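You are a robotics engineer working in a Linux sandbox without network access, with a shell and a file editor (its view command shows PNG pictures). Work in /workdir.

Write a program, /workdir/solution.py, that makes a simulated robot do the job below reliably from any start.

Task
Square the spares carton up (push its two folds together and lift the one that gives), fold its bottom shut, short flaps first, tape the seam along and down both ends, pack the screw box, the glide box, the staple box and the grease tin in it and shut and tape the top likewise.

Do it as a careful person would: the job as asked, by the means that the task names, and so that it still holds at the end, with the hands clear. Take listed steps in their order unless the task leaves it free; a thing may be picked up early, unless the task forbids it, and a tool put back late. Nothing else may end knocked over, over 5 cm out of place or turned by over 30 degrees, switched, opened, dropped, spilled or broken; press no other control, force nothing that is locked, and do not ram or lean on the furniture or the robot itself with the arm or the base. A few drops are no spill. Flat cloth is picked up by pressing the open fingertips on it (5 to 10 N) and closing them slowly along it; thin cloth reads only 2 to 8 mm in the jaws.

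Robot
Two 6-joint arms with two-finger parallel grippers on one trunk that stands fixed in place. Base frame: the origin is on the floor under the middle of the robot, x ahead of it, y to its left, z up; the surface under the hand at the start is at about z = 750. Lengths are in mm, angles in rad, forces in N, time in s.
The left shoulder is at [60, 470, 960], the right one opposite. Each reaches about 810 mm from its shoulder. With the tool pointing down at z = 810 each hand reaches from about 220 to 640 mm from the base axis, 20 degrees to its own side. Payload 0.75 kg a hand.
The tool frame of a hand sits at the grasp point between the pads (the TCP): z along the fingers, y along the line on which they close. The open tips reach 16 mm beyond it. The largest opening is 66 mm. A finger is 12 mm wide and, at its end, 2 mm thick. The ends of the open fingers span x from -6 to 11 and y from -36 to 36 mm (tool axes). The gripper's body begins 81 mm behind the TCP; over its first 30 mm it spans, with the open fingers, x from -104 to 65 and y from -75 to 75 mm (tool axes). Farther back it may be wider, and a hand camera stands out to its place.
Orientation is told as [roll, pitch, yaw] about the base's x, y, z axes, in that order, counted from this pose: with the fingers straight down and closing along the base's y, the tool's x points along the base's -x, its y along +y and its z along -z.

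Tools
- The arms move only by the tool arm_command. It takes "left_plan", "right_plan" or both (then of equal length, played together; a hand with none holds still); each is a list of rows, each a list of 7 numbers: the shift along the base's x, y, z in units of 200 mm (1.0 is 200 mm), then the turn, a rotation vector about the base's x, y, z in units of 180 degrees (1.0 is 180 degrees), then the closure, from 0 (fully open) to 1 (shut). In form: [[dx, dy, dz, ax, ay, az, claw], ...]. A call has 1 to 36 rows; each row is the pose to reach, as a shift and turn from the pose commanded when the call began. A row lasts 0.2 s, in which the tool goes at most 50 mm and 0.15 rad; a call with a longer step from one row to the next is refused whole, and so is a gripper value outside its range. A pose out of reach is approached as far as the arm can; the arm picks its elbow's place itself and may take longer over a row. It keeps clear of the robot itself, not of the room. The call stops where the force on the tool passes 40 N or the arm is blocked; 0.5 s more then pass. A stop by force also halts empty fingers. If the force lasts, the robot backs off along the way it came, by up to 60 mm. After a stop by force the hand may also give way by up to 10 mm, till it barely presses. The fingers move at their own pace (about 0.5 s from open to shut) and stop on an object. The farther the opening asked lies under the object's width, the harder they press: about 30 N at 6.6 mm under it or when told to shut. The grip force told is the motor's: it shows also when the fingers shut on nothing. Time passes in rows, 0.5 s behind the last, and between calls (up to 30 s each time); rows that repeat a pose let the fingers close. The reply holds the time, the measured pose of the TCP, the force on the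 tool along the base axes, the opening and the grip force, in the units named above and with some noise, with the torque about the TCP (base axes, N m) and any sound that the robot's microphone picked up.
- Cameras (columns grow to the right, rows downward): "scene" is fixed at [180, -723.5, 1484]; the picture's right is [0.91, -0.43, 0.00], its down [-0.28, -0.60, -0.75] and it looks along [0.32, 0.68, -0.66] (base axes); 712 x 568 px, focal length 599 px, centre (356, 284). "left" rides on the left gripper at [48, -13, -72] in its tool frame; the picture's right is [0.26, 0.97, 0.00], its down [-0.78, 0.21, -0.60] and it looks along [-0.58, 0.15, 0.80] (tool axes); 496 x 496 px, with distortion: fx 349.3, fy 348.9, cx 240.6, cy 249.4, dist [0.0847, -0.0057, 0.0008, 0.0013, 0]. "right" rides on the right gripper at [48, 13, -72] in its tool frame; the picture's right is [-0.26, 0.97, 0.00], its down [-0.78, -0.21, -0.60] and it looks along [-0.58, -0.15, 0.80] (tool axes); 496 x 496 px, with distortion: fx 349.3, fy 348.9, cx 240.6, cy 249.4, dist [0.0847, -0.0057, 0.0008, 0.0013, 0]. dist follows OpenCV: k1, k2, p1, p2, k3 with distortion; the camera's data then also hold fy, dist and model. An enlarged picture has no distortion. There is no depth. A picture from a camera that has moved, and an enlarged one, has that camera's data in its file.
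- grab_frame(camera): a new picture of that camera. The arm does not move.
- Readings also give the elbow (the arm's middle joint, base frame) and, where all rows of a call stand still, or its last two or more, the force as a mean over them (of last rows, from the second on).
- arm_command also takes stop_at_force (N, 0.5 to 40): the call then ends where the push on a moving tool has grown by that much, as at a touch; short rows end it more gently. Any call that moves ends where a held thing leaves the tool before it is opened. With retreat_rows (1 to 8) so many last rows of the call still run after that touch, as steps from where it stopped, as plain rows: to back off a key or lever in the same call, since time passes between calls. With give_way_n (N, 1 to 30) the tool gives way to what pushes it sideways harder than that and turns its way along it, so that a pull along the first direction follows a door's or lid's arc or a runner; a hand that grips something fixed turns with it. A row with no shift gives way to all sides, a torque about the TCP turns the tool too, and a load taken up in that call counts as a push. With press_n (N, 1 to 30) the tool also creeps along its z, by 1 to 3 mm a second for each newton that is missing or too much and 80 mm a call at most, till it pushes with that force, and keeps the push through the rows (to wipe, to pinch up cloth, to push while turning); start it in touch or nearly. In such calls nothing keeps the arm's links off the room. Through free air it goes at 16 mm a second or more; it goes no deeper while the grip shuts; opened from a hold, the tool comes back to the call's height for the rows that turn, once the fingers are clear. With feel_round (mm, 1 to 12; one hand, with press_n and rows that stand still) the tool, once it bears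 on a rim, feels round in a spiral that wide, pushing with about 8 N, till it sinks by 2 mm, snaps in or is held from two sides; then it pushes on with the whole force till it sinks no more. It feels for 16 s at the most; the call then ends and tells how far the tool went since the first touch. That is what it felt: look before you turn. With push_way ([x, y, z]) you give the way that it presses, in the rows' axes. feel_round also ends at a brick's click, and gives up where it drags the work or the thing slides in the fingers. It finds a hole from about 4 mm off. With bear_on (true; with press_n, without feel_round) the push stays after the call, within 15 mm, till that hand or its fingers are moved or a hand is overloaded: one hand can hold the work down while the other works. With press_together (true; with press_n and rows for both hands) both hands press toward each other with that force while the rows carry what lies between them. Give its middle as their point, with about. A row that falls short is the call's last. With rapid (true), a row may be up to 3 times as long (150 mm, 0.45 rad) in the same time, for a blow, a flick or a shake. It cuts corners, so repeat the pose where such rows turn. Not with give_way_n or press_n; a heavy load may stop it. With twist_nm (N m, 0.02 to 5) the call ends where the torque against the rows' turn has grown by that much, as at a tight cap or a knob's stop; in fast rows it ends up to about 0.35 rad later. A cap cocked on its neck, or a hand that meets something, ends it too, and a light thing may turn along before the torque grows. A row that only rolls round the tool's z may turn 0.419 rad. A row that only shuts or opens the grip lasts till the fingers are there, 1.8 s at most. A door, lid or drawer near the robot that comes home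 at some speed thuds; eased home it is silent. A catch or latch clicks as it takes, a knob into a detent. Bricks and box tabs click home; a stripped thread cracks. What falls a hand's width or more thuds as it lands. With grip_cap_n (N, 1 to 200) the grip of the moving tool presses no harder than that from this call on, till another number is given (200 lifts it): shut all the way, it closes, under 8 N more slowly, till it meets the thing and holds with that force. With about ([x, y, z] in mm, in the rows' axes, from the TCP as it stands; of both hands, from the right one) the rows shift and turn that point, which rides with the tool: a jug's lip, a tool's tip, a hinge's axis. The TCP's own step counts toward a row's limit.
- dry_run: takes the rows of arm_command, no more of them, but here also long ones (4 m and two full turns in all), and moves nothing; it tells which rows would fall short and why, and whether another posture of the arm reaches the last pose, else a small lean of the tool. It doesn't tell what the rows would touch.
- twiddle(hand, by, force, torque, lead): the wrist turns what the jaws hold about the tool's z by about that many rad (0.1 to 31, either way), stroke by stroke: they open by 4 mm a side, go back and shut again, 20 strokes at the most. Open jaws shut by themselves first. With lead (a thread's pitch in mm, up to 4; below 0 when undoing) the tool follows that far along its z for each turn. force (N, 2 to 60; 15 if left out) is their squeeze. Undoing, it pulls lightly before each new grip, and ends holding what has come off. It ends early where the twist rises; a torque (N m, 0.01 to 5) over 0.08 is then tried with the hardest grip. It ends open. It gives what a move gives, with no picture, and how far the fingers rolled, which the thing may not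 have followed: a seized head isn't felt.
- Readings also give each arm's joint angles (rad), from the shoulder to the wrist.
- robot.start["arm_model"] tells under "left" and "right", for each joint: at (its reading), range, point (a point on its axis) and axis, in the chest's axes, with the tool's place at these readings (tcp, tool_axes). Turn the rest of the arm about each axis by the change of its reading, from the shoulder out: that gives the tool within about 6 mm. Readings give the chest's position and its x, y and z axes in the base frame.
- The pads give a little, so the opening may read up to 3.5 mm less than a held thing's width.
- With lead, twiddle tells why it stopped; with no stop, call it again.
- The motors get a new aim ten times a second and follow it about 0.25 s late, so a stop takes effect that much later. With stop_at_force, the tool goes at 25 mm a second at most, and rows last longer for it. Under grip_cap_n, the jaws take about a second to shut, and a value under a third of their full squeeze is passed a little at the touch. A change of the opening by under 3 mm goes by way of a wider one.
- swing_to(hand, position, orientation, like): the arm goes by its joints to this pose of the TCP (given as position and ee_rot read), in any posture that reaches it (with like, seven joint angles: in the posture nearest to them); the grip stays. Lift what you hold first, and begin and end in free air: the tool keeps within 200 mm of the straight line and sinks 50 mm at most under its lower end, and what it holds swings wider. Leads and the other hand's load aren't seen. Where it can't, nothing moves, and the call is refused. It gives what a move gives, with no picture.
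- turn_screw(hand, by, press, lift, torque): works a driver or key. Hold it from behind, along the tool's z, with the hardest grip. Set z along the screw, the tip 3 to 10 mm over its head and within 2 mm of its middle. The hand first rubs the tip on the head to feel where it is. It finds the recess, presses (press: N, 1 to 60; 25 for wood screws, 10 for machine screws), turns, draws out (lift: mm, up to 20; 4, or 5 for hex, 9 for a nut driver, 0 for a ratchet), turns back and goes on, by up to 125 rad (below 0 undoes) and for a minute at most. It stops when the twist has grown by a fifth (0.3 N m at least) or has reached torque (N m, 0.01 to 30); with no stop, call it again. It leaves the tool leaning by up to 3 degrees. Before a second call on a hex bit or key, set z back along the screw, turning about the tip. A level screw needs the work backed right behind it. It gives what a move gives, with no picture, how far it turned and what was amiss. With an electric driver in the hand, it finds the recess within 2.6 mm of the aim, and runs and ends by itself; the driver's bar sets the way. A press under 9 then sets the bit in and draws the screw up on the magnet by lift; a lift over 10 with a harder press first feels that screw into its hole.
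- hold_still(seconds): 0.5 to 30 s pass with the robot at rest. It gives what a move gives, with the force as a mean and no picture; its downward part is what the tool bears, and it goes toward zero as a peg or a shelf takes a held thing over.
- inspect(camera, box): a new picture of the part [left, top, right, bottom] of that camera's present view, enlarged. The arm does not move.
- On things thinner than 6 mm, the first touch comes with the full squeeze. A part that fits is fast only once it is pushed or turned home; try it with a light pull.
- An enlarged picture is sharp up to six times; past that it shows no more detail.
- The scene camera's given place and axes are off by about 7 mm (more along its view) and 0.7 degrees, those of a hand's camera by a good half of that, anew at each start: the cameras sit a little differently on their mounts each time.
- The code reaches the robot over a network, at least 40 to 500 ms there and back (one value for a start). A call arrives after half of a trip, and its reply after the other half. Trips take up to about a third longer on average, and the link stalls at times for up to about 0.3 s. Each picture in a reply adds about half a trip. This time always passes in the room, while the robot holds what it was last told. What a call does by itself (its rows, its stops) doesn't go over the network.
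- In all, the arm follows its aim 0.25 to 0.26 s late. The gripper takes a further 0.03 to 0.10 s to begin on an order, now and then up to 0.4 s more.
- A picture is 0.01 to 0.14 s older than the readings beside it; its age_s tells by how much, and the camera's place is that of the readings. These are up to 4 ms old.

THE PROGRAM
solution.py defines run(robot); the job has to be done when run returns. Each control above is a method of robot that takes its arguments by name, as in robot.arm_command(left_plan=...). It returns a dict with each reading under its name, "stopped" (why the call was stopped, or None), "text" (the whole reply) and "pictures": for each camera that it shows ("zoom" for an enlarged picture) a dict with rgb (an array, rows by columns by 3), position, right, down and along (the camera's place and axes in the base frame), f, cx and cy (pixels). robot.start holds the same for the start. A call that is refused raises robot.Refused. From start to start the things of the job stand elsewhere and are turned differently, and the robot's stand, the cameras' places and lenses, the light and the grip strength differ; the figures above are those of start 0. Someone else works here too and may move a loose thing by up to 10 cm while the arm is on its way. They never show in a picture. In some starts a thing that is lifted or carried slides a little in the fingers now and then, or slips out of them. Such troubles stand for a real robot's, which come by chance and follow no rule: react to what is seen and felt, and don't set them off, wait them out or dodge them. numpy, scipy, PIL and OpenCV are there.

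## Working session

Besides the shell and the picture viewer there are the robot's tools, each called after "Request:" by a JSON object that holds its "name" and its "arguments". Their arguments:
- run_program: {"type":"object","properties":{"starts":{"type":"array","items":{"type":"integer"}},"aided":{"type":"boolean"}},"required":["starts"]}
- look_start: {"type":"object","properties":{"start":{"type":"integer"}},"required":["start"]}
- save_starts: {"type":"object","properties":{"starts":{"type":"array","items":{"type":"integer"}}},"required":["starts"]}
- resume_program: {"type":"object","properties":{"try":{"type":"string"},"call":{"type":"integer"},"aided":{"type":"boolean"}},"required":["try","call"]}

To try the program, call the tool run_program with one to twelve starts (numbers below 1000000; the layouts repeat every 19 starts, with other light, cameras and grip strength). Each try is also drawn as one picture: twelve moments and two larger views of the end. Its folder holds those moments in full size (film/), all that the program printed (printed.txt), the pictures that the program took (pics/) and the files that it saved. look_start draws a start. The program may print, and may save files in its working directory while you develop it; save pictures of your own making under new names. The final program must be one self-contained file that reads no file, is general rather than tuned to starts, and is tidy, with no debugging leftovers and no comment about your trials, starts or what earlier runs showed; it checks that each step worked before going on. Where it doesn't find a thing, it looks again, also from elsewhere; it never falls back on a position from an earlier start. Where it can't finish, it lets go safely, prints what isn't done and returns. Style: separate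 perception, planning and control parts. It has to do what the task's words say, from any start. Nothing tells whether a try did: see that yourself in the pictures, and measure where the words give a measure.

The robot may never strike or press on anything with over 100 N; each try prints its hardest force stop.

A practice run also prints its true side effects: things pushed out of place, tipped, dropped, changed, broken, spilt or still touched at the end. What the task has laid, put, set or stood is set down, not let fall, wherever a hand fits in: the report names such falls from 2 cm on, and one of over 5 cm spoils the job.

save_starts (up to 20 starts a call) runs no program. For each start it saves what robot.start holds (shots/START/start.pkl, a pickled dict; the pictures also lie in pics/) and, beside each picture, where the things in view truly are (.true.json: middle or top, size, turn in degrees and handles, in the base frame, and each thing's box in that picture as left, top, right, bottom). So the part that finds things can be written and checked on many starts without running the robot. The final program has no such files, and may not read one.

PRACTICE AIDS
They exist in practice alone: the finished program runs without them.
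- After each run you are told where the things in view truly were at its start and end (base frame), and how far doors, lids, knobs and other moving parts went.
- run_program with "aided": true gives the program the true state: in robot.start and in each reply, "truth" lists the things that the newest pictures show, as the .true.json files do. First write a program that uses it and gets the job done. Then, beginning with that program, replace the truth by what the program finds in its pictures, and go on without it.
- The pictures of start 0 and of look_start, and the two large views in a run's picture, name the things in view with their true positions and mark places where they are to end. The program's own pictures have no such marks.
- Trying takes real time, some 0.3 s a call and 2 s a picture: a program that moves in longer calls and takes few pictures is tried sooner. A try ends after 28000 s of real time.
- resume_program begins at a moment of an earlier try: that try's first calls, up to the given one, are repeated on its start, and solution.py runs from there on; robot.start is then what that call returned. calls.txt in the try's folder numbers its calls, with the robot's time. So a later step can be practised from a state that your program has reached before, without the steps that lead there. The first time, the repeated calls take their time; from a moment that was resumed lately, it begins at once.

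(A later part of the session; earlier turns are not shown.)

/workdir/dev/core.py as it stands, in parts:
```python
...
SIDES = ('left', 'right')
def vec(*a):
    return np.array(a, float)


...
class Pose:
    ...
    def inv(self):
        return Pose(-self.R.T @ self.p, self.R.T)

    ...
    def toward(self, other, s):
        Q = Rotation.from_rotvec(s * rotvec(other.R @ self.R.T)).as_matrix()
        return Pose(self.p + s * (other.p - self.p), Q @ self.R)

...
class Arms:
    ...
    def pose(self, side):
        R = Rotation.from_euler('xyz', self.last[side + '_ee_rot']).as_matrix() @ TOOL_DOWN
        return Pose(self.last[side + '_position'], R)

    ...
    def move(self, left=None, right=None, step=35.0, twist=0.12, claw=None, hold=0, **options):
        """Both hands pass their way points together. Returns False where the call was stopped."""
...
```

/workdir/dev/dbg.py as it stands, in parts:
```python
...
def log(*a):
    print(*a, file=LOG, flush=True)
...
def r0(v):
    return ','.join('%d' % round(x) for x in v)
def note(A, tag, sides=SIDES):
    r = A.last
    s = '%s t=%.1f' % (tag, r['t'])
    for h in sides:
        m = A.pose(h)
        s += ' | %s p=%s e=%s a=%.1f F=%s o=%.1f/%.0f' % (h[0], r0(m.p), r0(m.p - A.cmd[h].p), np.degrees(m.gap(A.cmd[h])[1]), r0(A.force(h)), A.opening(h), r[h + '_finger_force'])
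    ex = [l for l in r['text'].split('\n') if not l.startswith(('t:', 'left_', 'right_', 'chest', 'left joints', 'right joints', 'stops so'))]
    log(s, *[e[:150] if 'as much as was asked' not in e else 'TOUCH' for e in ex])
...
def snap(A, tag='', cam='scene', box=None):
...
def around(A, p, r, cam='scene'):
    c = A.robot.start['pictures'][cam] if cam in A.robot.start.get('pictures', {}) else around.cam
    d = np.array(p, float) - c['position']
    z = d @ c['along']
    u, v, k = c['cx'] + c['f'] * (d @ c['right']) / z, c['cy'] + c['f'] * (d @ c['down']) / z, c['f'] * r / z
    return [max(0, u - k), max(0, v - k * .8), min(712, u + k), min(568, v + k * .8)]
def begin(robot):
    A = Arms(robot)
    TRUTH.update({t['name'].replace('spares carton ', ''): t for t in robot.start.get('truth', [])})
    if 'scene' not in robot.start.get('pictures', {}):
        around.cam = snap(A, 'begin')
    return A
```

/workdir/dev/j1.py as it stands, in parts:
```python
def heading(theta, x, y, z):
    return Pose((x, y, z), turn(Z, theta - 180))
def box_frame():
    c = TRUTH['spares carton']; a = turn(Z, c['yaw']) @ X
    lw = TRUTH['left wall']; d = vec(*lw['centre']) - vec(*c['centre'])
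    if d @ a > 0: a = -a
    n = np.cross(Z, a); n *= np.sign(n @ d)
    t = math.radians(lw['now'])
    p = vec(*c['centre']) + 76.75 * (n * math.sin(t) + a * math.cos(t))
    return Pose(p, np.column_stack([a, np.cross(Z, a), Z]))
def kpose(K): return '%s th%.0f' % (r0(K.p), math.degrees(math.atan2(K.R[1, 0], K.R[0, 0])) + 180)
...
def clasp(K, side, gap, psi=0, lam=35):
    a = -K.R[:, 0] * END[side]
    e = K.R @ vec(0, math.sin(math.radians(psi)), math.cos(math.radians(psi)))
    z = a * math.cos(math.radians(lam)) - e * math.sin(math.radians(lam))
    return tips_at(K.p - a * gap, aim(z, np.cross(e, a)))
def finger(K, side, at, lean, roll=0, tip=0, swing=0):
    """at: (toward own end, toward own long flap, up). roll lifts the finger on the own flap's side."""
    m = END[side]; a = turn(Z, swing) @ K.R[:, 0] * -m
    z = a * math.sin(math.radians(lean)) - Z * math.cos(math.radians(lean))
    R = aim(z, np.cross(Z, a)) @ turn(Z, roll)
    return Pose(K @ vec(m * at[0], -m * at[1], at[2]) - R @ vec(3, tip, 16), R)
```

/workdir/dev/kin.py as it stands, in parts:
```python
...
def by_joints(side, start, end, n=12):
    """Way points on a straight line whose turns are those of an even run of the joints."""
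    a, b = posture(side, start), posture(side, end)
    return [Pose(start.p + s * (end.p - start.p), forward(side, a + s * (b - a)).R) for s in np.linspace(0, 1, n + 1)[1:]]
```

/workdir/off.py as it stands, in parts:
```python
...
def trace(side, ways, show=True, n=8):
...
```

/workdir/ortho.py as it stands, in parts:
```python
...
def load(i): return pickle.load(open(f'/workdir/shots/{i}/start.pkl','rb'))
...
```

```bash
cd /workdir; cat dev/j1.py dev/gunlib.py dev/e8.py dev/e9.py dev/sq.py; cat b.sh v.sh off.py
```

```text
def heading(theta, x, y, z):
    return Pose((x, y, z), turn(Z, theta - 180))
def box_frame():
    c = TRUTH['spares carton']; a = turn(Z, c['yaw']) @ X
    lw = TRUTH['left wall']; d = vec(*lw['centre']) - vec(*c['centre'])
    if d @ a > 0: a = -a
    n = np.cross(Z, a); n *= np.sign(n @ d)
    t = math.radians(lw['now'])
    p = vec(*c['centre']) + 76.75 * (n * math.sin(t) + a * math.cos(t))
    return Pose(p, np.column_stack([a, np.cross(Z, a), Z]))
def kpose(K): return '%s th%.0f' % (r0(K.p), math.degrees(math.atan2(K.R[1, 0], K.R[0, 0])) + 180)
END = {'left': -1, 'right': 1}
def clasp(K, side, gap, psi=0, lam=35):
    a = -K.R[:, 0] * END[side]
    e = K.R @ vec(0, math.sin(math.radians(psi)), math.cos(math.radians(psi)))
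    z = a * math.cos(math.radians(lam)) - e * math.sin(math.radians(lam))
    return tips_at(K.p - a * gap, aim(z, np.cross(e, a)))
def finger(K, side, at, lean, roll=0, tip=0, swing=0):
    """at: (toward own end, toward own long flap, up). roll lifts the finger on the own flap's side."""
    m = END[side]; a = turn(Z, swing) @ K.R[:, 0] * -m
    z = a * math.sin(math.radians(lean)) - Z * math.cos(math.radians(lean))
    R = aim(z, np.cross(Z, a)) @ turn(Z, roll)
    return Pose(K @ vec(m * at[0], -m * at[1], at[2]) - R @ vec(3, tip, 16), R)
def gun(p,n,d,phi):
    c,s=math.cos(math.radians(phi)),math.sin(math.radians(phi))
    Xg=-n*c+d*s; Yg=-n*s-d*c
    return Pose(p,np.column_stack([Xg,Yg,np.cross(Xg,Yg)]))
GA=Pose((-190,33,-6),turn(Y,-35)@TOOL_DOWN)
GP=Pose((-190,33,-6),turn(Y,-31)@TOOL_DOWN)
def frame():
    c = TRUTH['spares carton']
    return Pose([c['centre'][0], c['centre'][1], TABLE], turn(Z, c['yaw']))
def gunlog(A):
    g = TRUTH['red tape gun']; G = A.pose('right') @ GA.inv()
    log('   gun centre', r0(G.inv() @ vec(*g['centre']) - vec(-141.5, 50.5, 0)), 'handle', r0(G.inv() @ vec(*g['handles'][0]) - vec(-234.5, 33, 0)), {k: v for k, v in g.items() if k not in ('name', 'centre', 'handles', 'size', 'box', 'foot_top_z')}, 'M', r1(A.last['right_moment']))
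def pick_gun(A, G):
    P = G @ GP
    A.go('right', [P + 120 * Z, P + 50 * Z], hold=1); A.settle('right', P + 50 * Z)
    A.go('right', A.cmd['right'] - 50 * Z, step=12, hold=1); A.settle('right', P, 2)
    A.grip('right', 1, hold=4); note(A, 'grip', ['right'])
    A.go('right', P + 80 * Z, step=12, hold=1); note(A, 'up', ['right'])
def square(A):
    C = frame()
    u, v = C.R[:, 0], C.R[:, 1]
    box = around(A, C @ vec(20, 0, 60), 290)
    eL, eR = vec(3, -2, 16), vec(3, -33, 16)
    def L(a, z, t=30):
        Q = turn(v, -t) @ aim(-Z, -u); return Pose(C @ vec(a, 0, z) - Q @ eL, Q)
    def R(a, z, t=18):
        Q = turn(v, t) @ aim(-Z, -u); return Pose(C @ vec(a, 0, z) - Q @ eR, Q)
    tip = lambda: np.array([C.inv() @ (A.pose('left') @ eL), C.inv() @ (A.pose('right') @ eR)])
    A.move([L(-124, 150), L(-124, 30)], [R(274, 150), R(274, 30)], hold=1, claw={'left': 1})
    A.move(L(-124, -12), R(274, -12), step=8, hold=2)
    zl, zr = tip()[:, 2]; log('floor', r1(tip())); zl -= 2; z0 = vec(0, 0, 1) * [[zl], [zr]]
    hl, hr = 4, 9.3
    A.move(L(-124, 14), R(274, 20), step=10)
    for a, b in ((-114, 264), (-109, 259)):
        for k in range(3):
            l, r = tip(); dl, dr = C.R @ (vec(a, 0, zl + hl) - l), C.R @ (vec(b, 0, zr + hr) - r)
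            if max(abs(dl[2]), abs(dr[2])) < .7 and max(abs(dl[1]), abs(dr[1])) < 2: break
            A.move(A.cmd['left'] + dl, A.cmd['right'] + dr, step=5, hold=1)
    log(r1(tip() - z0))
    A.move(A.cmd['left'] + 38 * u - 18 * v, A.cmd['right'] - 44 * u - 6 * v, step=4, hold=1); note(A, 'push'); log(r1(tip() - z0))
    A.go('right', A.cmd['right'] + 60 * Z - 4 * u, step=4, hold=2); snap(A, 'lift', box=box); log(r1(tip() - z0))
    if TRUTH['left wall']['now'] < 6: return
    def corner(d, push, rise, lean=18):
        t = math.radians(d); return R(112 + 150 * math.cos(t) - push, zr + 150 * math.sin(t) + rise, lean)
    ds = np.linspace(35, 75, 5)
    A.move([L(-102, zl + 3, 30 + (d - 35) / 8) for d in ds], [corner(d, 8, 7 - (d - 35) / 8, 18 - (d - 35) / 5) for d in ds], step=10, hold=1); note(A, '75'); snap(A, '75', box=box); log(r1(tip() - z0))
    A.go('right', corner(78, 8, -16, 9), step=10, hold=1); note(A, 'press'); log(r1(tip() - z0))
    A.go('left', [L(-130, 40, 35), L(-260, 230, 35)]); snap(A, 'loff', box=box)
    for top in (110, 135):
        A.go('right', [corner(d, 4, -16 + max(0, d - 110) * .2, 9) for d in np.linspace(top - 25, top, 4)], step=10, hold=2); note(A, str(top), ['right']); snap(A, str(top), box=box); log(r1(tip() - z0))
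    A.go('right', [corner(d, 0, 10 + (135 - d), 9) for d in np.linspace(135, 90, 5)], step=12, hold=4); snap(A, 'rel', box=box)
    return True
def both(A, L, R, tol=1.5, tries=3):
    for _ in range(tries):
        ms = {s: p.p - A.pose(s).p for s, p in zip(SIDES, (L, R))}
        if max(np.linalg.norm(m) for m in ms.values()) < tol: break
        A.move(A.cmd['left'] + ms['left'], A.cmd['right'] + ms['right'], step=8, hold=1)
def stand(A):
    C = frame(); u, v = C.R[:, 0], C.R[:, 1]
    K = Pose(C @ vec(75 * math.cos(math.radians(TRUTH['left wall']['now'])), 0, 80), C.R)
    box = around(A, K.p + vec(0, 0, 50), 260)
    P = lambda K, g, psi: [clasp(K, s, g, psi, 35, -1) for s in SIDES]
    l, r = P(K, 165, -45)
    A.move(by_joints('left', A.cmd['left'], l + 130 * Z) + [l], by_joints('right', A.cmd['right'], r + 130 * Z) + [r], hold=1, claw={'left': 0, 'right': 0}); note(A, 'pre')
    both(A, l, r); snap(A, 'pre', box=box)
    ol, orr = A.cmd['left'].p - l.p, A.cmd['right'].p - r.p
    def go(*ks, **o):
        w = [P(*k) for k in ks]
        A.move([a + ol for a, b in w], [b + orr for a, b in w], **o)
        log('  ', [r1(ks[-1][0].inv() @ (A.pose(s) @ vec(0, 0, 16))) for s in SIDES])
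    go((K, 97, -45), step=10, hold=1); note(A, 'sq'); snap(A, 'sq', box=box)
    ol[2] = orr[2] = 0
    M = Pose((390, -110, 925), C.R)
    go((K + 50 * Z, 97, -45), step=15, hold=1); note(A, 'lift'); snap(A, 'lift', box=box)
    go(*[((K + 50 * Z).toward(M, min(1, 2 * s)), 97, -45 + 90 * s) for s in np.linspace(0, 1, 13)[1:]], hold=1); note(A, 'turned'); snap(A, 'turned', box=box)
    go((M - 58 * Z, 97, 45), step=10, hold=1); note(A, 'down'); snap(A, 'down', box=box)
    go((M - 58 * Z, 150, 45), step=10, hold=4); note(A, 'off')
    A.move(A.cmd['left'] + vec(-60, 100, 100), A.cmd['right'] + vec(-60, -100, 100)); snap(A, 'end', box=box)
    log(TRUTH['spares carton'], TRUTH['inside'] if 'inside' in TRUTH else '')
def run(robot):
    A = begin(robot)
    if square(A): stand(A)
def both(A, L, R, tol=1.5, tries=3):
    for _ in range(tries):
        ms = {s: p.p - A.pose(s).p for s, p in zip(SIDES, (L, R))}
        if max(np.linalg.norm(m) for m in ms.values()) < tol: break
        A.move(A.cmd['left'] + ms['left'], A.cmd['right'] + ms['right'], step=8, hold=1)
def stand(A):
    C = frame(); u, v = C.R[:, 0], C.R[:, 1]
    K = Pose(C @ vec(75 * math.cos(math.radians(TRUTH['left wall']['now'])), 0, 80), C.R)
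    box = around(A, K.p + vec(0, 0, 50), 240)
    P = lambda K, g, psi: [clasp(K, s, g, psi, 35, -1) for s in SIDES]
    l, r = P(K, 165, -45)
    A.move(by_joints('left', A.cmd['left'], l + 130 * Z) + [l], by_joints('right', A.cmd['right'], r + 130 * Z) + [r], hold=1, claw={'left': 0, 'right': 0}); note(A, 'pre')
    def go(*ks, **o):
        w = [P(*k) for k in ks]
        A.move([a for a, b in w], [b for a, b in w], **o)
        log('  ', [r1(ks[-1][0].inv() @ (A.pose(s) @ vec(0, 0, 16))) for s in SIDES])
    go((K, 122, -45), step=10, hold=1); note(A, 'near'); snap(A, 'L', 'left'); snap(A, 'R', 'right')
    G = 108
    go((K, G, -45), step=10, hold=1); note(A, 'sq'); snap(A, 'L', 'left'); snap(A, 'R', 'right')
    M = Pose((390, -110, 925), C.R)
    go((K + 60 * Z, G, -45), step=15, hold=1); note(A, 'lift'); snap(A, 'lift', box=box)
    for k in range(3):
        go(*[((K + 60 * Z).toward(M, min(1, 2 * s)), G, -45 + 90 * s) for s in np.linspace(k / 3, (k + 1) / 3, 5)[1:]], hold=1); note(A, 'turned'); snap(A, 'turned', box=box)
    snap(A, 'L', 'left'); snap(A, 'R', 'right')
    go((M - 58 * Z, G, 45), step=10, hold=1); note(A, 'down'); snap(A, 'down', box=box)
    go((M - 58 * Z, 150, 45), step=10, hold=4); note(A, 'off')
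    A.move(A.cmd['left'] + vec(-60, 100, 100), A.cmd['right'] + vec(-60, -100, 100)); snap(A, 'end', box=box)
    log(TRUTH['spares carton'], TRUTH['inside'] if 'inside' in TRUTH else '')
def run(robot):
    A = begin(robot); A.claw['left'] = 1
    stand(A)
def clasp(K, side, gap, psi, lam=40, flip=1):
    """K: x along the carton (to the right), z up at psi=0."""
    a = K.R[:, 0] * (1 if side == 'left' else -1)
    e = K.R @ vec(0, math.sin(math.radians(psi)), math.cos(math.radians(psi)))
    z = a * math.cos(math.radians(lam)) - e * math.sin(math.radians(lam))
    R = aim(z, np.cross(e, a) * flip)
    return tips_at(K.p - a * gap, R)
#!/bin/bash
cd /workdir; cat dev/core.py dev/kin.py dev/dbg.py "$@" > solution.py; python3 -m py_compile solution.py
#!/bin/bash
# v.sh cols height [glob] : log and sheet of the last run
cd /workdir; d=${D:-$(ls -d runs/* | tail -1)}; echo $d; cat $d/log.txt | cut -c1-${W:-330}; tail -n 8 $d/printed.txt | cut -c1-300
rm -f view/a.png; f=$(ls $d/${3:-v*}.jpg 2>/dev/null); [ -n "$f" ] && python3 sheet.py ${1:-4} ${2:-380} $f; date
import numpy as np
exec(open('/workdir/dev/core.py').read()); exec(open('/workdir/dev/kin.py').read())
np.set_printoptions(precision=2,suppress=True,linewidth=200)
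import json
def loadpic(path):
    c=json.load(open(path+'.json')); c={k:(np.array(v) if isinstance(v,list) else v) for k,v in c.items()}
    c['rgb']=cv2.imread(path+'.png')[:,:,::-1]; return c
def proj(c,P):
    P=np.asarray(P,float)-c['position']; d=P@c['along']; x,y=(P@c['right'])/d,(P@c['down'])/d
    if c.get('dist') is not None:
        k1,k2,p1,p2,k3=c['dist']; r=x*x+y*y; g=1+k1*r+k2*r*r
        x,y=x*g+2*p1*x*y+p2*(r+2*x*x),y*g+p1*(r+2*y*y)+2*p2*x*y
    return c['cx']+c['f']*x,c['cy']+c.get('fy',c['f'])*y
def plan(c,z,x,y,s,grid=20,g=.7):
    # x to the right, y up
    a,b=np.meshgrid(np.arange(x[0],x[1],s),np.arange(y[1],y[0],-s))
    u,v=proj(c,np.dstack([a,b,a*0+z])); im=cv2.remap(c['rgb'],u.astype('f4'),v.astype('f4'),2)
    im=(255*(im/255.)**g).astype('u1'); o=im.copy()
    for k in range(int(x[0]//grid+1)*grid,int(x[1]),grid):
        j=int((k-x[0])/s); cv2.line(o,(j,0),(j,9999),(0,255,255)); cv2.putText(im,str(k),(j+2,12),0,.4,(0,255,0))
    for k in range(int(y[0]//grid+1)*grid,int(y[1]),grid):
        j=int((y[1]-k)/s); cv2.line(o,(0,j),(9999,j),(0,255,255)); cv2.putText(im,str(k),(2,j-2),0,.4,(0,255,0))
    return cv2.addWeighted(im,.75,o,.25,0)
exec(open('/workdir/dev/gunlib.py').read())
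def trace(side, ways, show=True, n=8):
    q0=None; worst=9; fast=0
    for i,(a,b) in enumerate(zip(ways[:1]+ways[:-1],ways)):
        for s in np.linspace(0,1,n+1)[1:]:
            P=a.toward(b,s); q=posture(side,P)
            if q is None:
                if show: print(i,'out of reach',round(stretch(side,P)))
                worst=-9; q0=None; break
            if q0 is not None:
                q[[4,6]]=q0[[4,6]]+(q[[4,6]]-q0[[4,6]]+np.pi)%(2*np.pi)-np.pi
                fast=max(fast,np.abs(q-q0).max())
            q0=q; worst=min(worst,leeway(q))
        else:
            if show: print(i,P.p.round(),round(stretch(side,P)),q)
    return worst,fast
```

```bash
cd /workdir; cat dev/e11.py dev/e12.py dev/box.py; cat dev/e15.py; python3 -c "
import json
for t in json.load(open('shots/16/pics/000_scene.true.json')) if isinstance(json.load(open('shots/16/pics/000_scene.true.json')),list) else json.load(open('shots/16/pics/000_scene.true.json')).items(): print(t)
"
```

```text
def run(robot):
    A = begin(robot)
    K = box_frame()
    box = around(A, K.p + vec(0, 0, 50), 240)
    F = lambda a, z, lean=18: [finger(K, s, (a * m, 0, z), lean) for s, m in zip(SIDES, (-1, 1))]
    def go(ws, **o):
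        A.move([w[0] for w in ws], [w[1] for w in ws], **o)
    def wait(s):
        for k in range(s // 30): A.last = robot.hold_still(seconds=30)
    l, r = F(150, 130)
    A.move(by_joints('left', A.cmd['left'], l), by_joints('right', A.cmd['right'], r), claw={'left': 1, 'right': 1})
    go([F(140, 90), F(65, 88)], step=14)
    up = lambda: (go([F(75, 110)], step=25, hold=1), snap(A, 'up', box=box))
    for k in range(3):
        go([F(72, 9)], step=20); wait(30); snap(A, 'held', box=box); up()
    go([F(80, 40, 5), F(84, 8, 0), F(106, 2, 0)], step=12, hold=10); snap(A, 'deep', box=box); go([F(84, 20, 0)]); up()
    K = box_frame()
    G = lambda w, z, a=4: [finger(K, s, (a * m, w * m, z), 48, True) for s, m in zip(SIDES, (-1, 1))]
    l, r = G(105, 175, 45)
    go([F(75, 170)])
    A.move(by_joints('left', A.cmd['left'], l), by_joints('right', A.cmd['right'], r))
    go([G(100, 100)], hold=1)
    for w, z in ((65, 100), (30, 92), (30, 38)):
        go([G(w, z)], step=8, hold=1); note(A, 'in'); snap(A, 'xin', box=box)
    if TRUTH['front bottom flap']['now'] < 30: return
    for s in (0, 60, 60):
        go([G(30, 38, 20)], step=12); wait(s); snap(A, 'held', box=box)
        go([G(35, 115, 20)], step=20, hold=3); snap(A, 'xup', box=box)
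def run(robot):
    A = begin(robot); A.claw = {'left': 1, 'right': 1}
    K = box_frame()
    box = around(A, K.p + vec(0, 0, 50), 240)
    def go(ws, **o):
        A.move([w[0] for w in ws], [w[1] for w in ws], **o)
        log('  ', [r1(K.inv() @ (A.pose(s) @ vec(0, 0, 16))) for s in SIDES])
    G = lambda w, z, a=4, da=0: [finger(K, s, (a * m + da * (m > 0), w * m, z), 48, True) for s, m in zip(SIDES, (-1, 1))]
    arc = lambda b, r=62: G(77 - r * math.sin(math.radians(b)), 50 + r * math.cos(math.radians(b)), 4, -14 * min(1, max(0, b / 30)) * (1 if b < 80 else .5))
    l, r = G(105, 175, 45)
    A.move(A.cmd['left'] + 60 * Z, A.cmd['right'] + 60 * Z)
    A.move(by_joints('left', A.cmd['left'], l), by_joints('right', A.cmd['right'], r))
    go([arc(-22)], hold=1)
    for b in (20, 50, 80, 108):
        go([arc(b - 15), arc(b)], step=8, hold=1); note(A, 'in'); snap(A, 'xin', box=box)
    go([G(30, 125, 20)], step=20, hold=3); snap(A, 'xup', box=box)
    A.go('right', A.cmd['right'] + vec(0, -150, 50))
    K = box_frame(); log(r1(K.p), r1(K.R))
    if TRUTH['front bottom flap']['now'] < 35: return
    A.go('left', finger(K, 'left', (-30, 0, 130), 48, True), claw={'left': 0}, hold=2)
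    A.go('left', finger(K, 'left', (-30, 0, 28), 48, True), step=12, hold=2); note(A, 'hold'); snap(A, 'xhold', box=box); log(r1(K.inv() @ (A.pose('left') @ vec(0, 0, 16))))
    A.go('right', by_joints('right', A.cmd['right'], Pose((380, -500, 1000), TOOL_DOWN)), claw={'right': 0})
    pick_gun(A, Pose((600.5, -580.5, 779))); snap(A, 'gun'); gunlog(A)
def box_frame():
    """x along the seam to the right, y to the far side, z up; origin at the middle of the walls."""
    c = TRUTH['spares carton']; a = turn(Z, c['yaw']) @ X
    w = turn(Z, c['yaw'] + TRUTH['left wall']['now'] * (1 if c['centre'][0] < TRUTH['left wall']['centre'][0] else -1)) @ X
    p = vec(*c['centre']) + 76.75 * w
    return Pose(p, np.column_stack([a * -np.sign(a[1]), w * np.sign(w[0]), Z]))
def finger(K, side, at, lean, across=False):
    a, w = K.R[:, 0] * (1 if side == 'left' else -1), K.R[:, 1]
    z = a * math.sin(math.radians(lean)) - Z * math.cos(math.radians(lean))
    return tips_at(K @ vec(*at), aim(z, np.cross(a, Z) if across else -K.R[:, 0]))
def run(robot):
    A = begin(robot); A.claw = {'left': 0, 'right': 1}
    K = box_frame(); u = K.R[:, 0]
    box = around(A, K.p + vec(0, 90, 40), 130)
    H = Pose((11, -4, 7)) @ GA
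    def W(a, z, lean, w=0):
        return gun(K @ vec(a, w, z), Z, -u, lean) @ H
    def rol(): return r1(K.inv() @ (A.pose('right') @ H.inv()).p)
    def go(*ws, step=10, pic=True):
        ok = A.go('right', [W(*w) for w in ws], step=step, hold=1); note(A, 'go', ['right']); log(rol())
        if pic: snap(A, 'go', box=box); gunlog(A)
        assert ok
    go((-100, 45, 15, -5), (-108, 45, 10, -5))
    go((-130, 58, 5, -5), (-165, 55, 0, -5))
    go((-160, 25, 0, -5))
    go((-150, 5, 0, -5))
    go((-135, 0, 0, -5))
    go((-125, 0, 0, -5))
    go((-160, 20, 0, -5))
    go((-160, 100, 10), (-50, 140, 20))
('time_s', 0.0)
('things', [{'name': 'spares carton', 'centre': [421.0, -57.0, 752.0], 'size': [220.0, 96.0, 4.0], 'yaw': -90.0, 'tilt': 0, 'foot_top_z': [750.0, 754.0], 'box': [329, 334, 406, 373]}, {'name': 'screw box', 'centre': [372.0, 225.0, 771.0], 'size': [50.0, 75.0, 35.0], 'yaw': 2.0, 'tilt': 0, 'foot_top_z': [754.0, 789.0]}, {'name': 'spares carton inside', 'top': [379.0, -57.0, 828.0], 'size': [208.0, 138.0], 'yaw': -90.0}, {'name': 'glide box', 'centre': [460.0, 333.0, 781.0], 'size': [52.0, 70.0, 55.0], 'yaw': 2.0, 'tilt': 0, 'foot_top_z': [754.0, 809.0], 'box': [213, 391, 257, 440]}, {'name': 'staple box', 'centre': [464.0, 231.0, 768.0], 'size': [45.0, 80.0, 28.0], 'yaw': 2.0, 'tilt': 0, 'foot_top_z': [754.0, 782.0], 'box': [251, 371, 277, 411]}, {'name': 'grease tin', 'centre': [368.0, 329.0, 774.0], 'size': [52.0, 52.0, 40.0], 'yaw': 2.0, 'tilt': 0, 'foot_top_z': [754.0, 794.0], 'box': [253, 426, 279, 458]}, {'name': 'spares carton front bottom flap', 'centre': [335.0, -57.0, 752.0], 'handles': [[305.0, -22.0, 752.0]], 'moves': 'turns', 'axis': [0.0, 1.0, 0.0], 'pivot': [373.0, -57.0, 752.0], 'now': 0.0, 'shut_open': [90.0, 0.0], 'box': [360, 335, 447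, 391]}, {'name': 'spares carton left bottom flap', 'centre': [338.0, -22.0, 758.0], 'handles': [[309.0, -46.0, 759.0]], 'moves': 'turns', 'axis': [0.0, -1.0, 0.03], 'pivot': [377.0, -22.0, 758.0], 'now': 0.0, 'shut_open': [90.0, 0.0], 'box': [359, 334, 427, 389]}, {'name': 'spares carton back bottom flap', 'centre': [335.0, -207.0, 761.0], 'handles': [[305.0, -243.0, 761.0]], 'moves': 'turns', 'axis': [0.0, -1.0, 0.0], 'pivot': [373.0, -207.0, 761.0], 'now': 0.0, 'shut_open': [90.0, 0.0], 'box': [405, 287, 487, 351]}, {'name': 'spares carton left wall', 'centre': [421.0, -22.0, 758.0], 'moves': 'turns', 'axis': [-1.0, 0.0, 0.0], 'pivot': [421.0, -97.0, 759.0], 'now': 2.0, 'shut_open': [90.0, 0.0], 'box': [330, 314, 403, 371]}, {'name': 'spares carton back wall', 'centre': [421.0, -207.0, 761.0], 'moves': 'turns', 'axis': [-1.0, 0.0, 0.0], 'pivot': [422.0, -317.0, 759.0], 'now': 178.0, 'shut_open': [90.0, 0.0], 'box': [373, 268, 463, 335]}, {'name': 'spares carton front top flap', 'centre': [507.0, -57.0, 752.0], 'handles': [[537.0, -57.0, 752.0]], 'moves': 'turns', 'axis': [0.0, -1.0, 0.0], 'pivot': [469.0, -57.0, 752.0], 'now': 0.0, 'shut_open': [90.0, 0.0], 'box': [320, 298, 374, 349]}, {'name': 'spares carton left top flap', 'centre': [503.0, -22.0, 758.0], 'handles': [[533.0, -22.0, 758.0]], 'moves': 'turns', 'axis': [0.0, 1.0, -0.03], 'pivot': [465.0, -22.0, 758.0], 'now': 0.0, 'shut_open': [90.0, 0.0], 'box': [319, 299, 374, 349]}, {'name': 'spares carton back top flap', 'centre': [508.0, -207.0, 761.0], 'handles': [[537.0, -207.0, 761.0]], 'moves': 'turns', 'axis': [0.0, 1.0, 0.0], 'pivot': [469.0, -207.0, 761.0], 'now': 0.0, 'shut_open': [90.0, 0.0], 'box': [352, 261, 432, 312]}, {'name': 'picking tray', 'centre': [416.0, 279.0, 757.0], 'size': [200.0, 220.0, 14.0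], 'yaw': 2.0, 'tilt': 0, 'foot_top_z': [750.0, 764.0], 'box': [201, 365, 296, 480]}, {'name': 'screw', 'centre': [636.0, 24.0, 821.0], 'size': [11.0, 11.0, 26.0], 'yaw': -90.0, 'tilt': 0, 'foot_top_z': [808.0, 834.0]}])
```

View /workdir/start0/pics/000_scene.png

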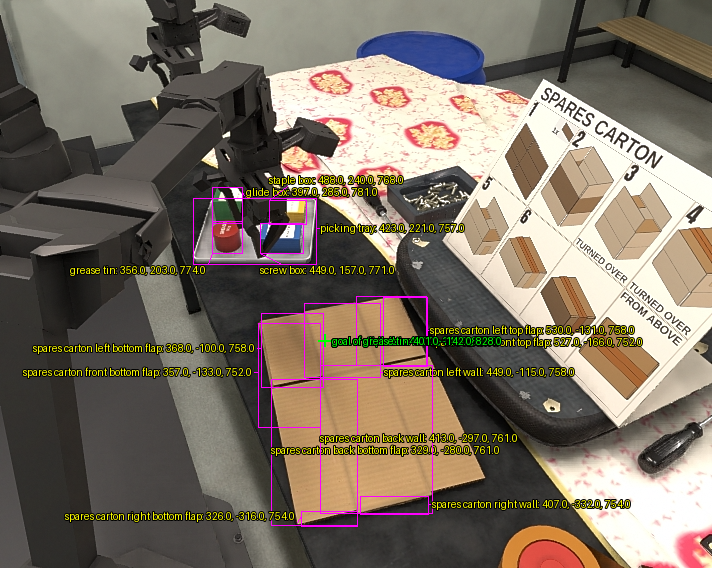

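```bash
cd /workdir; cat > dev/k1.py <<'E'
def pair(A, ws, **o):
    return A.move([w[0] for w in ws], [w[1] for w in ws], **o)
def reach_both(A, l, r, **o):
    return A.move(by_joints('left', A.cmd['left'], l), by_joints('right', A.cmd['right'], r), **o)
def tiplog(A, K, y=0):
    log('    tips', [r0(K.inv() @ (A.pose(s) @ vec(3, y, 16))) for s in SIDES])
def adjust(A, K, W):
    P = lambda K, g, up=0: [clasp(K, s, g) + up * Z for s in SIDES]
    box = around(A, K.p + vec(0, 0, 20), 260)
    reach_both(A, *P(K, 175, 70), claw={'left': 0, 'right': 0})
    pair(A, [P(K, 140, 8)], hold=1); note(A, 'near'); tiplog(A, K)
    pair(A, [P(K, 108, 8)], step=10, hold=1); note(A, 'sq'); tiplog(A, K)
    pair(A, [P(K, 108, 40)] + [P(K.toward(W, s), 108, 40) for s in np.linspace(0, 1, 7)[1:]], step=15, twist=.08, hold=1); note(A, 'moved'); tiplog(A, W); snap(A, 'moved', box=box)
    pair(A, [P(W, 108, 2)], step=8, hold=1); note(A, 'down'); tiplog(A, W)
    pair(A, [P(W, 150, 2), P(W, 165, 60)], step=12, hold=1); snap(A, 'off', box=box); log(kpose(box_frame()), 'want', kpose(W))
def run(robot):
    A = begin(robot); A.claw = {'left': 0, 'right': 0}
    snap(A, 'a')
    K = box_frame(); log(kpose(K))
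    W = heading(130, 381, -150, 874)
    adjust(A, K, W)
    K = box_frame(); box = around(A, K.p + vec(0, 0, 50), 220)
    F = lambda a, w, z, *k: [finger(K, s, (a, w, z), *k) for s in SIDES]
    reach_both(A, *F(150, 0, 110, 30), claw={'left': 1, 'right': 1})
    pair(A, [F(140, 0, 90, 30), F(65, 0, 88, 30), F(72, 0, 20, 25)], step=14, hold=1); note(A, 'short'); tiplog(A, K); snap(A, 'short', box=box)
    pair(A, [F(75, 0, 150, 30)], step=30, hold=1); snap(A, 'up', box=box)
    K = box_frame(); log(kpose(K))
    pair(A, [F(40, 100, 175, 50, 25, 33)], claw={'left': 0, 'right': 0}, hold=1); snap(A, 'above', box=box)
    pair(A, [F(28, 100, 150, 50, 35, 33), F(22, 88, 92, 52, 62, 33)], step=10, hold=1); note(A, 'strad'); tiplog(A, K, 33); tiplog(A, K, -33); snap(A, 'strad', box=box)
    for w in (60, 35):
        pair(A, [F(22, w, 88, 52, 62, 33)], step=7, hold=1); note(A, 'push'); tiplog(A, K, 33); tiplog(A, K, -33); snap(A, 'push', box=box)
E
cat > /tmp/t.py <<'E'
import sys; sys.path.insert(0,'/workdir')
from off import *
TRUTH={}
exec(open('/workdir/dev/j1.py').read())
K=heading(130,381,-150,874)
for s in SIDES:
    F=lambda a,w,z,*k: finger(K,s,(a,w,z),*k)
    K0=heading(90,370,-112,874)
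    print(trace(s,[clasp(K0,s,175)+70*Z,clasp(K0,s,108),clasp(K,s,108)+40*Z,clasp(K,s,165)+60*Z,F(150,0,110,30),F(65,0,88,30),F(72,0,20,25),F(75,0,150,30),F(40,100,175,50,25,33),F(22,88,92,52,62,33),F(22,35,88,52,62,33)]))
    P=F(22,88,92,52,62,33); print([ (K.inv()@(P@vec(3,y,16))).round() for y in (33,-33)])
E
python3 /tmp/t.py; ./b.sh dev/j1.py dev/k1.py
```

```text
0 [370.  76. 953.] 401 [ 0.64  0.27  0.    1.89  1.27  0.76 -1.82]
1 [370.   9. 883.] 431 [ 0.76  0.52  0.    1.75  1.45  0.64 -1.96]
2 [303. -57. 923.] 432 [ 1.24  0.43  0.    1.75  4.84  0.3  -4.62]
3 [267. -14. 943.] 385 [ 1.3   0.25  0.    1.96  4.76  0.34 -4.51]
4 [281. -31. 999.] 500 [ 1.22  0.34  0.    1.4   6.07  0.92 -5.85]
5 [336. -96. 977.] 566 [ 1.16  0.67  0.    0.92  6.12  1.05 -5.95]
6 [332. -92. 910.] 558 [ 1.16  0.74  0.    0.99  6.14  0.99 -5.94]
7 [ 329.  -88. 1039.] 581 [ 1.17  0.64  0.    0.77  6.13  1.23 -5.97]
8 [ 395.  -60. 1051.] 524 [ 1.05  0.42  0.    1.25  6.05  0.62 -6.41]
9 [401. -66. 954.] 493 [ 1.05  0.52  0.    1.43  5.83  0.31 -6.82]
10 [ 361. -100.  950.] 504 [ 1.15  0.57  0.    1.37  5.66  0.38 -6.6 ]
(-3.7717961761203593, np.float64(1.607272624674784))
[array([-22.,  88.,  92.]), array([-58.,  57.,  46.])]
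0 [ 370. -300.  953.] 328 [ 0.02  0.06  0.    2.19  1.08  1.19 -2.15]
1 [ 370. -233.  883.] 321 [ 0.23  0.26  0.    2.22  1.32  0.97 -2.33]
2 [ 459. -243.  923.] 520 [ 0.2   0.69  0.    1.27  0.81  1.71 -2.18]
3 [ 495. -286.  943.] 552 [ 0.11  0.78  0.    1.04  0.79  1.88 -2.14]
4 [ 481. -269.  999.] 544 [ 0.25  0.52  0.    1.11  0.47  1.74 -1.99]
5 [ 426. -204.  977.] 507 [ 0.41  0.42  0.    1.35  0.5   1.54 -1.91]
6 [ 430. -208.  910.] 486 [ 0.44  0.47  0.    1.48  0.43  1.34 -1.97]
7 [ 433. -212. 1039.] 536 [ 0.39  0.41  0.    1.16  0.5   1.72 -1.84]
8 [ 367. -240. 1051.] 474 [ 0.27  0.23  0.    1.54  0.79  1.75 -1.57]
9 [ 361. -234.  954.] 434 [ 0.28  0.34  0.    1.74  0.8   1.55 -1.14]
10 [ 401. -200.  950.] 480 [ 0.32  0.49  0.    1.51  0.82  1.58 -1.05]
(0.32390173730354643, np.float64(0.14534123127890286))
[array([ 22., -88.,  92.]), array([ 58., -57.,  46.])]
```

```bash
cd /workdir; cat > /tmp/t.py <<'E'
import sys; sys.path.insert(0,'/workdir')
from off import *
TRUTH={}
exec(open('/workdir/dev/j1.py').read())
for th,y in ((90,-112),(90,-50),(80,-112),(105,-112)):
  K=heading(th,370,y,874); print(th,y)
  for s in SIDES:
    F=lambda a,w,z,*k: finger(K,s,(a,w,z),*k)
    print(trace(s,[F(150,0,110,30),F(65,0,88,30),F(72,0,20,25),F(75,0,150,30),F(40,100,175,50,25,33),F(22,88,92,52,62,33),F(22,35,88,52,62,33)],show=(th==90 and y==-112)))
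K=heading(130,381,-150,874); K0=heading(90,370,-112,874)
for lam in (45,50,55,60):
  for s in SIDES:
    print(lam,trace(s,[clasp(K0,s,175,0,lam)+70*Z,clasp(K0,s,108,0,lam),clasp(K,s,108,0,lam)+40*Z,clasp(K,s,165,0,lam)+60*Z],show=lam==55))
E
python3 /tmp/t.py
```

```text
90 -112
0 [370.  43. 999.] 498 [ 0.81  0.34  0.    1.41  0.41  1.04 -0.9 ]
1 [370. -42. 977.] 549 [ 0.93  0.59  0.    1.07  0.35  1.08 -0.75]
2 [370. -36. 910.] 539 [ 0.94  0.66  0.    1.14  0.3   1.   -0.75]
3 [ 370.  -32. 1039.] 567 [ 0.91  0.56  0.    0.92  0.33  1.25 -0.69]
4 [ 439.  -53. 1051.] 573 [ 0.77  0.65  0.    0.86  0.68  1.05 -1.4 ]
5 [440. -60. 954.] 545 [ 0.78  0.71  0.    1.1   0.88  0.82 -2.33]
6 [387. -60. 950.] 509 [ 0.85  0.58  0.    1.34  0.95  0.69 -2.4 ]
(0.5084577832951998, np.float64(0.11757632403759333))
0 [ 370. -267.  999.] 390 [ 0.32 -0.06  0.    1.94  0.55  1.15 -1.45]
1 [ 370. -182.  977.] 409 [ 0.54  0.07  0.    1.85  0.54  0.99 -1.27]
2 [ 370. -188.  910.] 390 [ 0.57  0.17  0.    1.94  0.5   0.85 -1.3 ]
3 [ 370. -192. 1039.] 437 [ 0.52  0.01  0.    1.72  0.49  1.18 -1.19]
4 [ 301. -171. 1051.] 357 [ 0.54 -0.21  0.    2.08  0.92  0.97 -1.02]
5 [ 300. -164.  954.] 306 [ 0.56 -0.04  0.    2.28  1.24  0.79 -0.82]
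6 [ 353. -164.  950.] 348 [ 0.47  0.1   0.    2.12  1.19  0.86 -0.82]
(0.8207575006661174, np.float64(0.0578167625166337))
90 -50
(0.4460191177190058, np.float64(0.12110774881198916))
(0.9414773662582894, np.float64(0.06136231353784849))
80 -112
(-9, np.float64(0.13085045249045546))
(0.7512527359460837, np.float64(0.08546206899698827))
105 -112
(0.6282856933433938, np.float64(0.1377178506236878))
(0.8388893507730382, np.float64(0.05124750080448348))
45 (0.7141191101498814, np.float64(0.5056277611441375))
45 (0.41997302787785684, np.float64(0.1317012687792014))
50 (0.7083704465862055, np.float64(0.32192300222371006))
50 (0.46947143663177227, np.float64(0.1239829266267003))
0 [370.  72. 957.] 450 [ 0.74  0.28  0.    1.66  0.6   0.85 -1.16]
1 [370.   5. 887.] 476 [ 0.85  0.53  0.    1.53  0.63  0.71 -1.13]
2 [306. -60. 927.] 492 [ 1.2   0.49  0.    1.44 -0.31  0.65  0.52]
3 [269. -17. 947.] 447 [ 1.24  0.3   0.    1.68 -0.37  0.62  0.61]
55 (0.6947194200723359, np.float64(0.24135851144078702))
0 [ 370. -296.  957.] 354 [ 0.19 -0.03  0.    2.09  0.7   1.07 -1.72]
1 [ 370. -229.  887.] 347 [ 0.39  0.16  0.    2.12  0.84  0.8  -1.77]
2 [ 456. -240.  927.] 508 [ 0.29  0.55  0.    1.35  0.56  1.53 -2.08]
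3 [ 493. -283.  947.] 538 [ 0.19  0.62  0.    1.15  0.53  1.68 -2.1 ]
55 (0.5194231138993994, np.float64(0.11574941386148496))
60 (0.6731789965882562, np.float64(0.19369976029716085))
60 (0.5693580185002018, np.float64(0.10706409043477283))
```

```bash
cd /workdir; cat > dev/k1.py <<'E'
def pair(A, ws, **o):
    return A.move([w[0] for w in ws], [w[1] for w in ws], **o)
def reach_both(A, l, r, **o):
    return A.move(by_joints('left', A.cmd['left'], l), by_joints('right', A.cmd['right'], r), **o)
def tiplog(A, K, y=0):
    log('    tips', [r0(K.inv() @ (A.pose(s) @ vec(3, y, 16))) for s in SIDES])
def adjust(A, K, W, lam=55):
    P = lambda K, g, up=0: [clasp(K, s, g, 0, lam) + up * Z for s in SIDES]
    box = around(A, K.p + vec(0, 0, 20), 260)
    reach_both(A, *P(K, 165, 110), claw={'left': 0, 'right': 0})
    pair(A, [P(K, 140, 8)], hold=1); note(A, 'near'); tiplog(A, K)
    pair(A, [P(K, 108, 8)], step=10, hold=1); note(A, 'sq'); tiplog(A, K)
    pair(A, [P(K, 108, 40)] + [P(K.toward(W, s), 108, 40) for s in np.linspace(0, 1, 7)[1:]], step=15, twist=.06, hold=1); note(A, 'moved'); tiplog(A, W); snap(A, 'moved', box=box)
    pair(A, [P(W, 108, 2)], step=8, hold=1); note(A, 'down'); tiplog(A, W)
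    pair(A, [P(W, 145, 2), P(W, 155, 80)], step=12, hold=1); snap(A, 'off', box=box); log(kpose(box_frame()), 'want', kpose(W))
E
cat > dev/k2.py <<'E'
def run(robot):
    A = begin(robot); A.claw = {'left': 0, 'right': 0}
    snap(A, 'a')
    K = box_frame(); log(kpose(K)); box = around(A, K.p + vec(0, 0, 50), 220)
    F = lambda a, w, z, *k: [finger(K, s, (a, w, z), *k) for s in SIDES]
    reach_both(A, *F(150, 0, 130, 30), claw={'left': 1, 'right': 1})
    pair(A, [F(140, 0, 90, 30), F(65, 0, 88, 30), F(72, 0, 20, 25)], step=14, hold=1); note(A, 'short'); tiplog(A, K); snap(A, 'short', box=box)
    pair(A, [F(75, 0, 150, 30)], step=30, hold=1); snap(A, 'up', box=box)
    K = box_frame(); log(kpose(K))
    pair(A, [F(40, 100, 175, 50, 25, 33)], claw={'left': 0, 'right': 0}, hold=1); snap(A, 'above', box=box)
    pair(A, [F(24, 100, 150, 50, 35, 33), F(18, 88, 92, 52, 62, 33)], step=10, hold=1); note(A, 'strad'); tiplog(A, K, 33); tiplog(A, K, -33); snap(A, 'strad', box=box)
    for w in (60, 35):
        pair(A, [F(18, w, 88, 52, 62, 33)], step=7, hold=1); note(A, 'push'); tiplog(A, K, 33); tiplog(A, K, -33); snap(A, 'push', box=box)
E
./b.sh dev/j1.py dev/k1.py dev/k2.py
```

```text
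(no output)
```

Request:
{"name": "resume_program", "arguments": {"try": "027_start16", "call": 46, "aided": true}}

```text
start 16: the program ran to its end; ended at 114 s after 16 calls; force stops 0; side effects: carton back bottom is still touched; carton right bottom is still touched; carton front bottom is still touched; carton left bottom is still touched; picture: runs/040_start16/film.png
truly, at the start (base frame, mm): spares carton middle [421.0, -57.0, 752.0], turned -90.0 degrees; screw box middle [372.0, 225.0, 771.0], turned 2.0 degrees; spares carton inside top [379.0, -57.0, 828.0], turned -90.0 degrees; glide box middle [460.0, 333.0, 781.0], turned 2.0 degrees; staple box middle [464.0, 231.0, 768.0], turned 2.0 degrees; grease tin middle [368.0, 329.0, 774.0], turned 2.0 degrees; spares carton front bottom flap middle [335.0, -57.0, 752.0], turned to 0.0 degrees (shut 90.0, open 0.0); spares carton left bottom flap middle [338.0, -22.0, 758.0], turned to 0.0 degrees (shut 90.0, open 0.0); spares carton back bottom flap middle [335.0, -207.0, 761.0], turned to 0.0 degrees (shut 90.0, open 0.0); spares carton left wall middle [421.0, -22.0, 758.0], turned to 2.0 degrees (shut 90.0, open 0.0); spares carton back wall middle [421.0, -207.0, 761.0], turned to 178.0 degrees (shut 90.0, open 0.0); spares carton front top flap middle [507.0, -57.0, 752.0], turned to 0.0 degrees (shut 90.0, open 0.0); spares carton left top flap middle [503.0, -22.0, 758.0], turned to 0.0 degrees (shut 90.0, open 0.0); spares carton back top flap middle [508.0, -207.0, 761.0], turned to 0.0 degrees (shut 90.0, open 0.0); picking tray middle [416.0, 279.0, 757.0], turned 2.0 degrees; screw middle [636.0, 24.0, 821.0], turned -90.0 degrees
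truly, at the end (base frame, mm): spares carton middle [289.0, -86.0, 875.0], turned -86.0 degrees; screw box middle [372.0, 225.0, 771.0], turned 2.0 degrees; spares carton inside top [365.0, -81.0, 917.0], turned -86.0 degrees; glide box middle [460.0, 333.0, 781.0], turned 2.0 degrees; staple box middle [464.0, 231.0, 768.0], turned 2.0 degrees; grease tin middle [368.0, 329.0, 774.0], turned 2.0 degrees; spares carton back bottom flap middle [432.0, -74.0, 960.0], turned to 15.0 degrees (shut 90.0, open 0.0); spares carton right bottom flap middle [370.0, -153.0, 918.0], turned to 92.7 degrees (shut 90.0, open 0.0); spares carton front bottom flap middle [302.0, -84.0, 958.0], turned to 21.1 degrees (shut 90.0, open 0.0); spares carton left bottom flap middle [361.0, -6.0, 924.0], turned to 81.7 degrees (shut 90.0, open 0.0); spares carton back wall middle [442.0, -74.0, 875.0], turned to 89.4 degrees (shut 90.0, open 0.0); spares carton right wall middle [373.0, -192.0, 876.0], turned to 90.6 degrees (shut 90.0, open 0.0); spares carton left wall middle [358.0, 31.0, 874.0], turned to 90.6 degrees (shut 90.0, open 0.0); spares carton right top flap middle [373.0, -193.0, 794.0], turned to -0.0 degrees (shut 90.0, open 0.0); spares carton back top flap middle [445.0, -75.0, 789.0], turned to -4.2 degrees (shut 90.0, open 0.0); spares carton front top flap middle [294.0, -87.0, 789.0], turned to 7.0 degrees (shut 90.0, open 0.0)
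truly, parts that move: spares carton front bottom flap turns from 90 (shut) to 0 (open) degrees: 0 at the start, -9.3 to 21.1 on the way, 21.1 at the end; spares carton left bottom flap turns from 90 (shut) to 0 (open) degrees: 0 at the start, 0 to 81.7 on the way, 81.7 at the end; spares carton back bottom flap turns from 90 (shut) to 0 (open) degrees: 0 at the start, -12.8 to 15 on the way, 15 at the end; spares carton left wall turns from 90 (shut) to 0 (open) degrees: 2 at the start, 2 to 91.4 on the way, 90.6 at the end; spares carton back wall turns from 90 (shut) to 0 (open) degrees: 178 at the start, 88.6 to 178 on the way, 89.4 at the end; spares carton front top flap turns from 90 (shut) to 0 (open) degrees: 0 at the start, -0.4 to 7.1 on the way, 7 at the end; spares carton left top flap turns from 90 (shut) to 0 (open) degrees: 0 at the start, 0 to 0 on the way, 0 at the end; spares carton back top flap turns from 90 (shut) to 0 (open) degrees: 0 at the start, -4.3 to 2.8 on the way, -4.2 at the end
```

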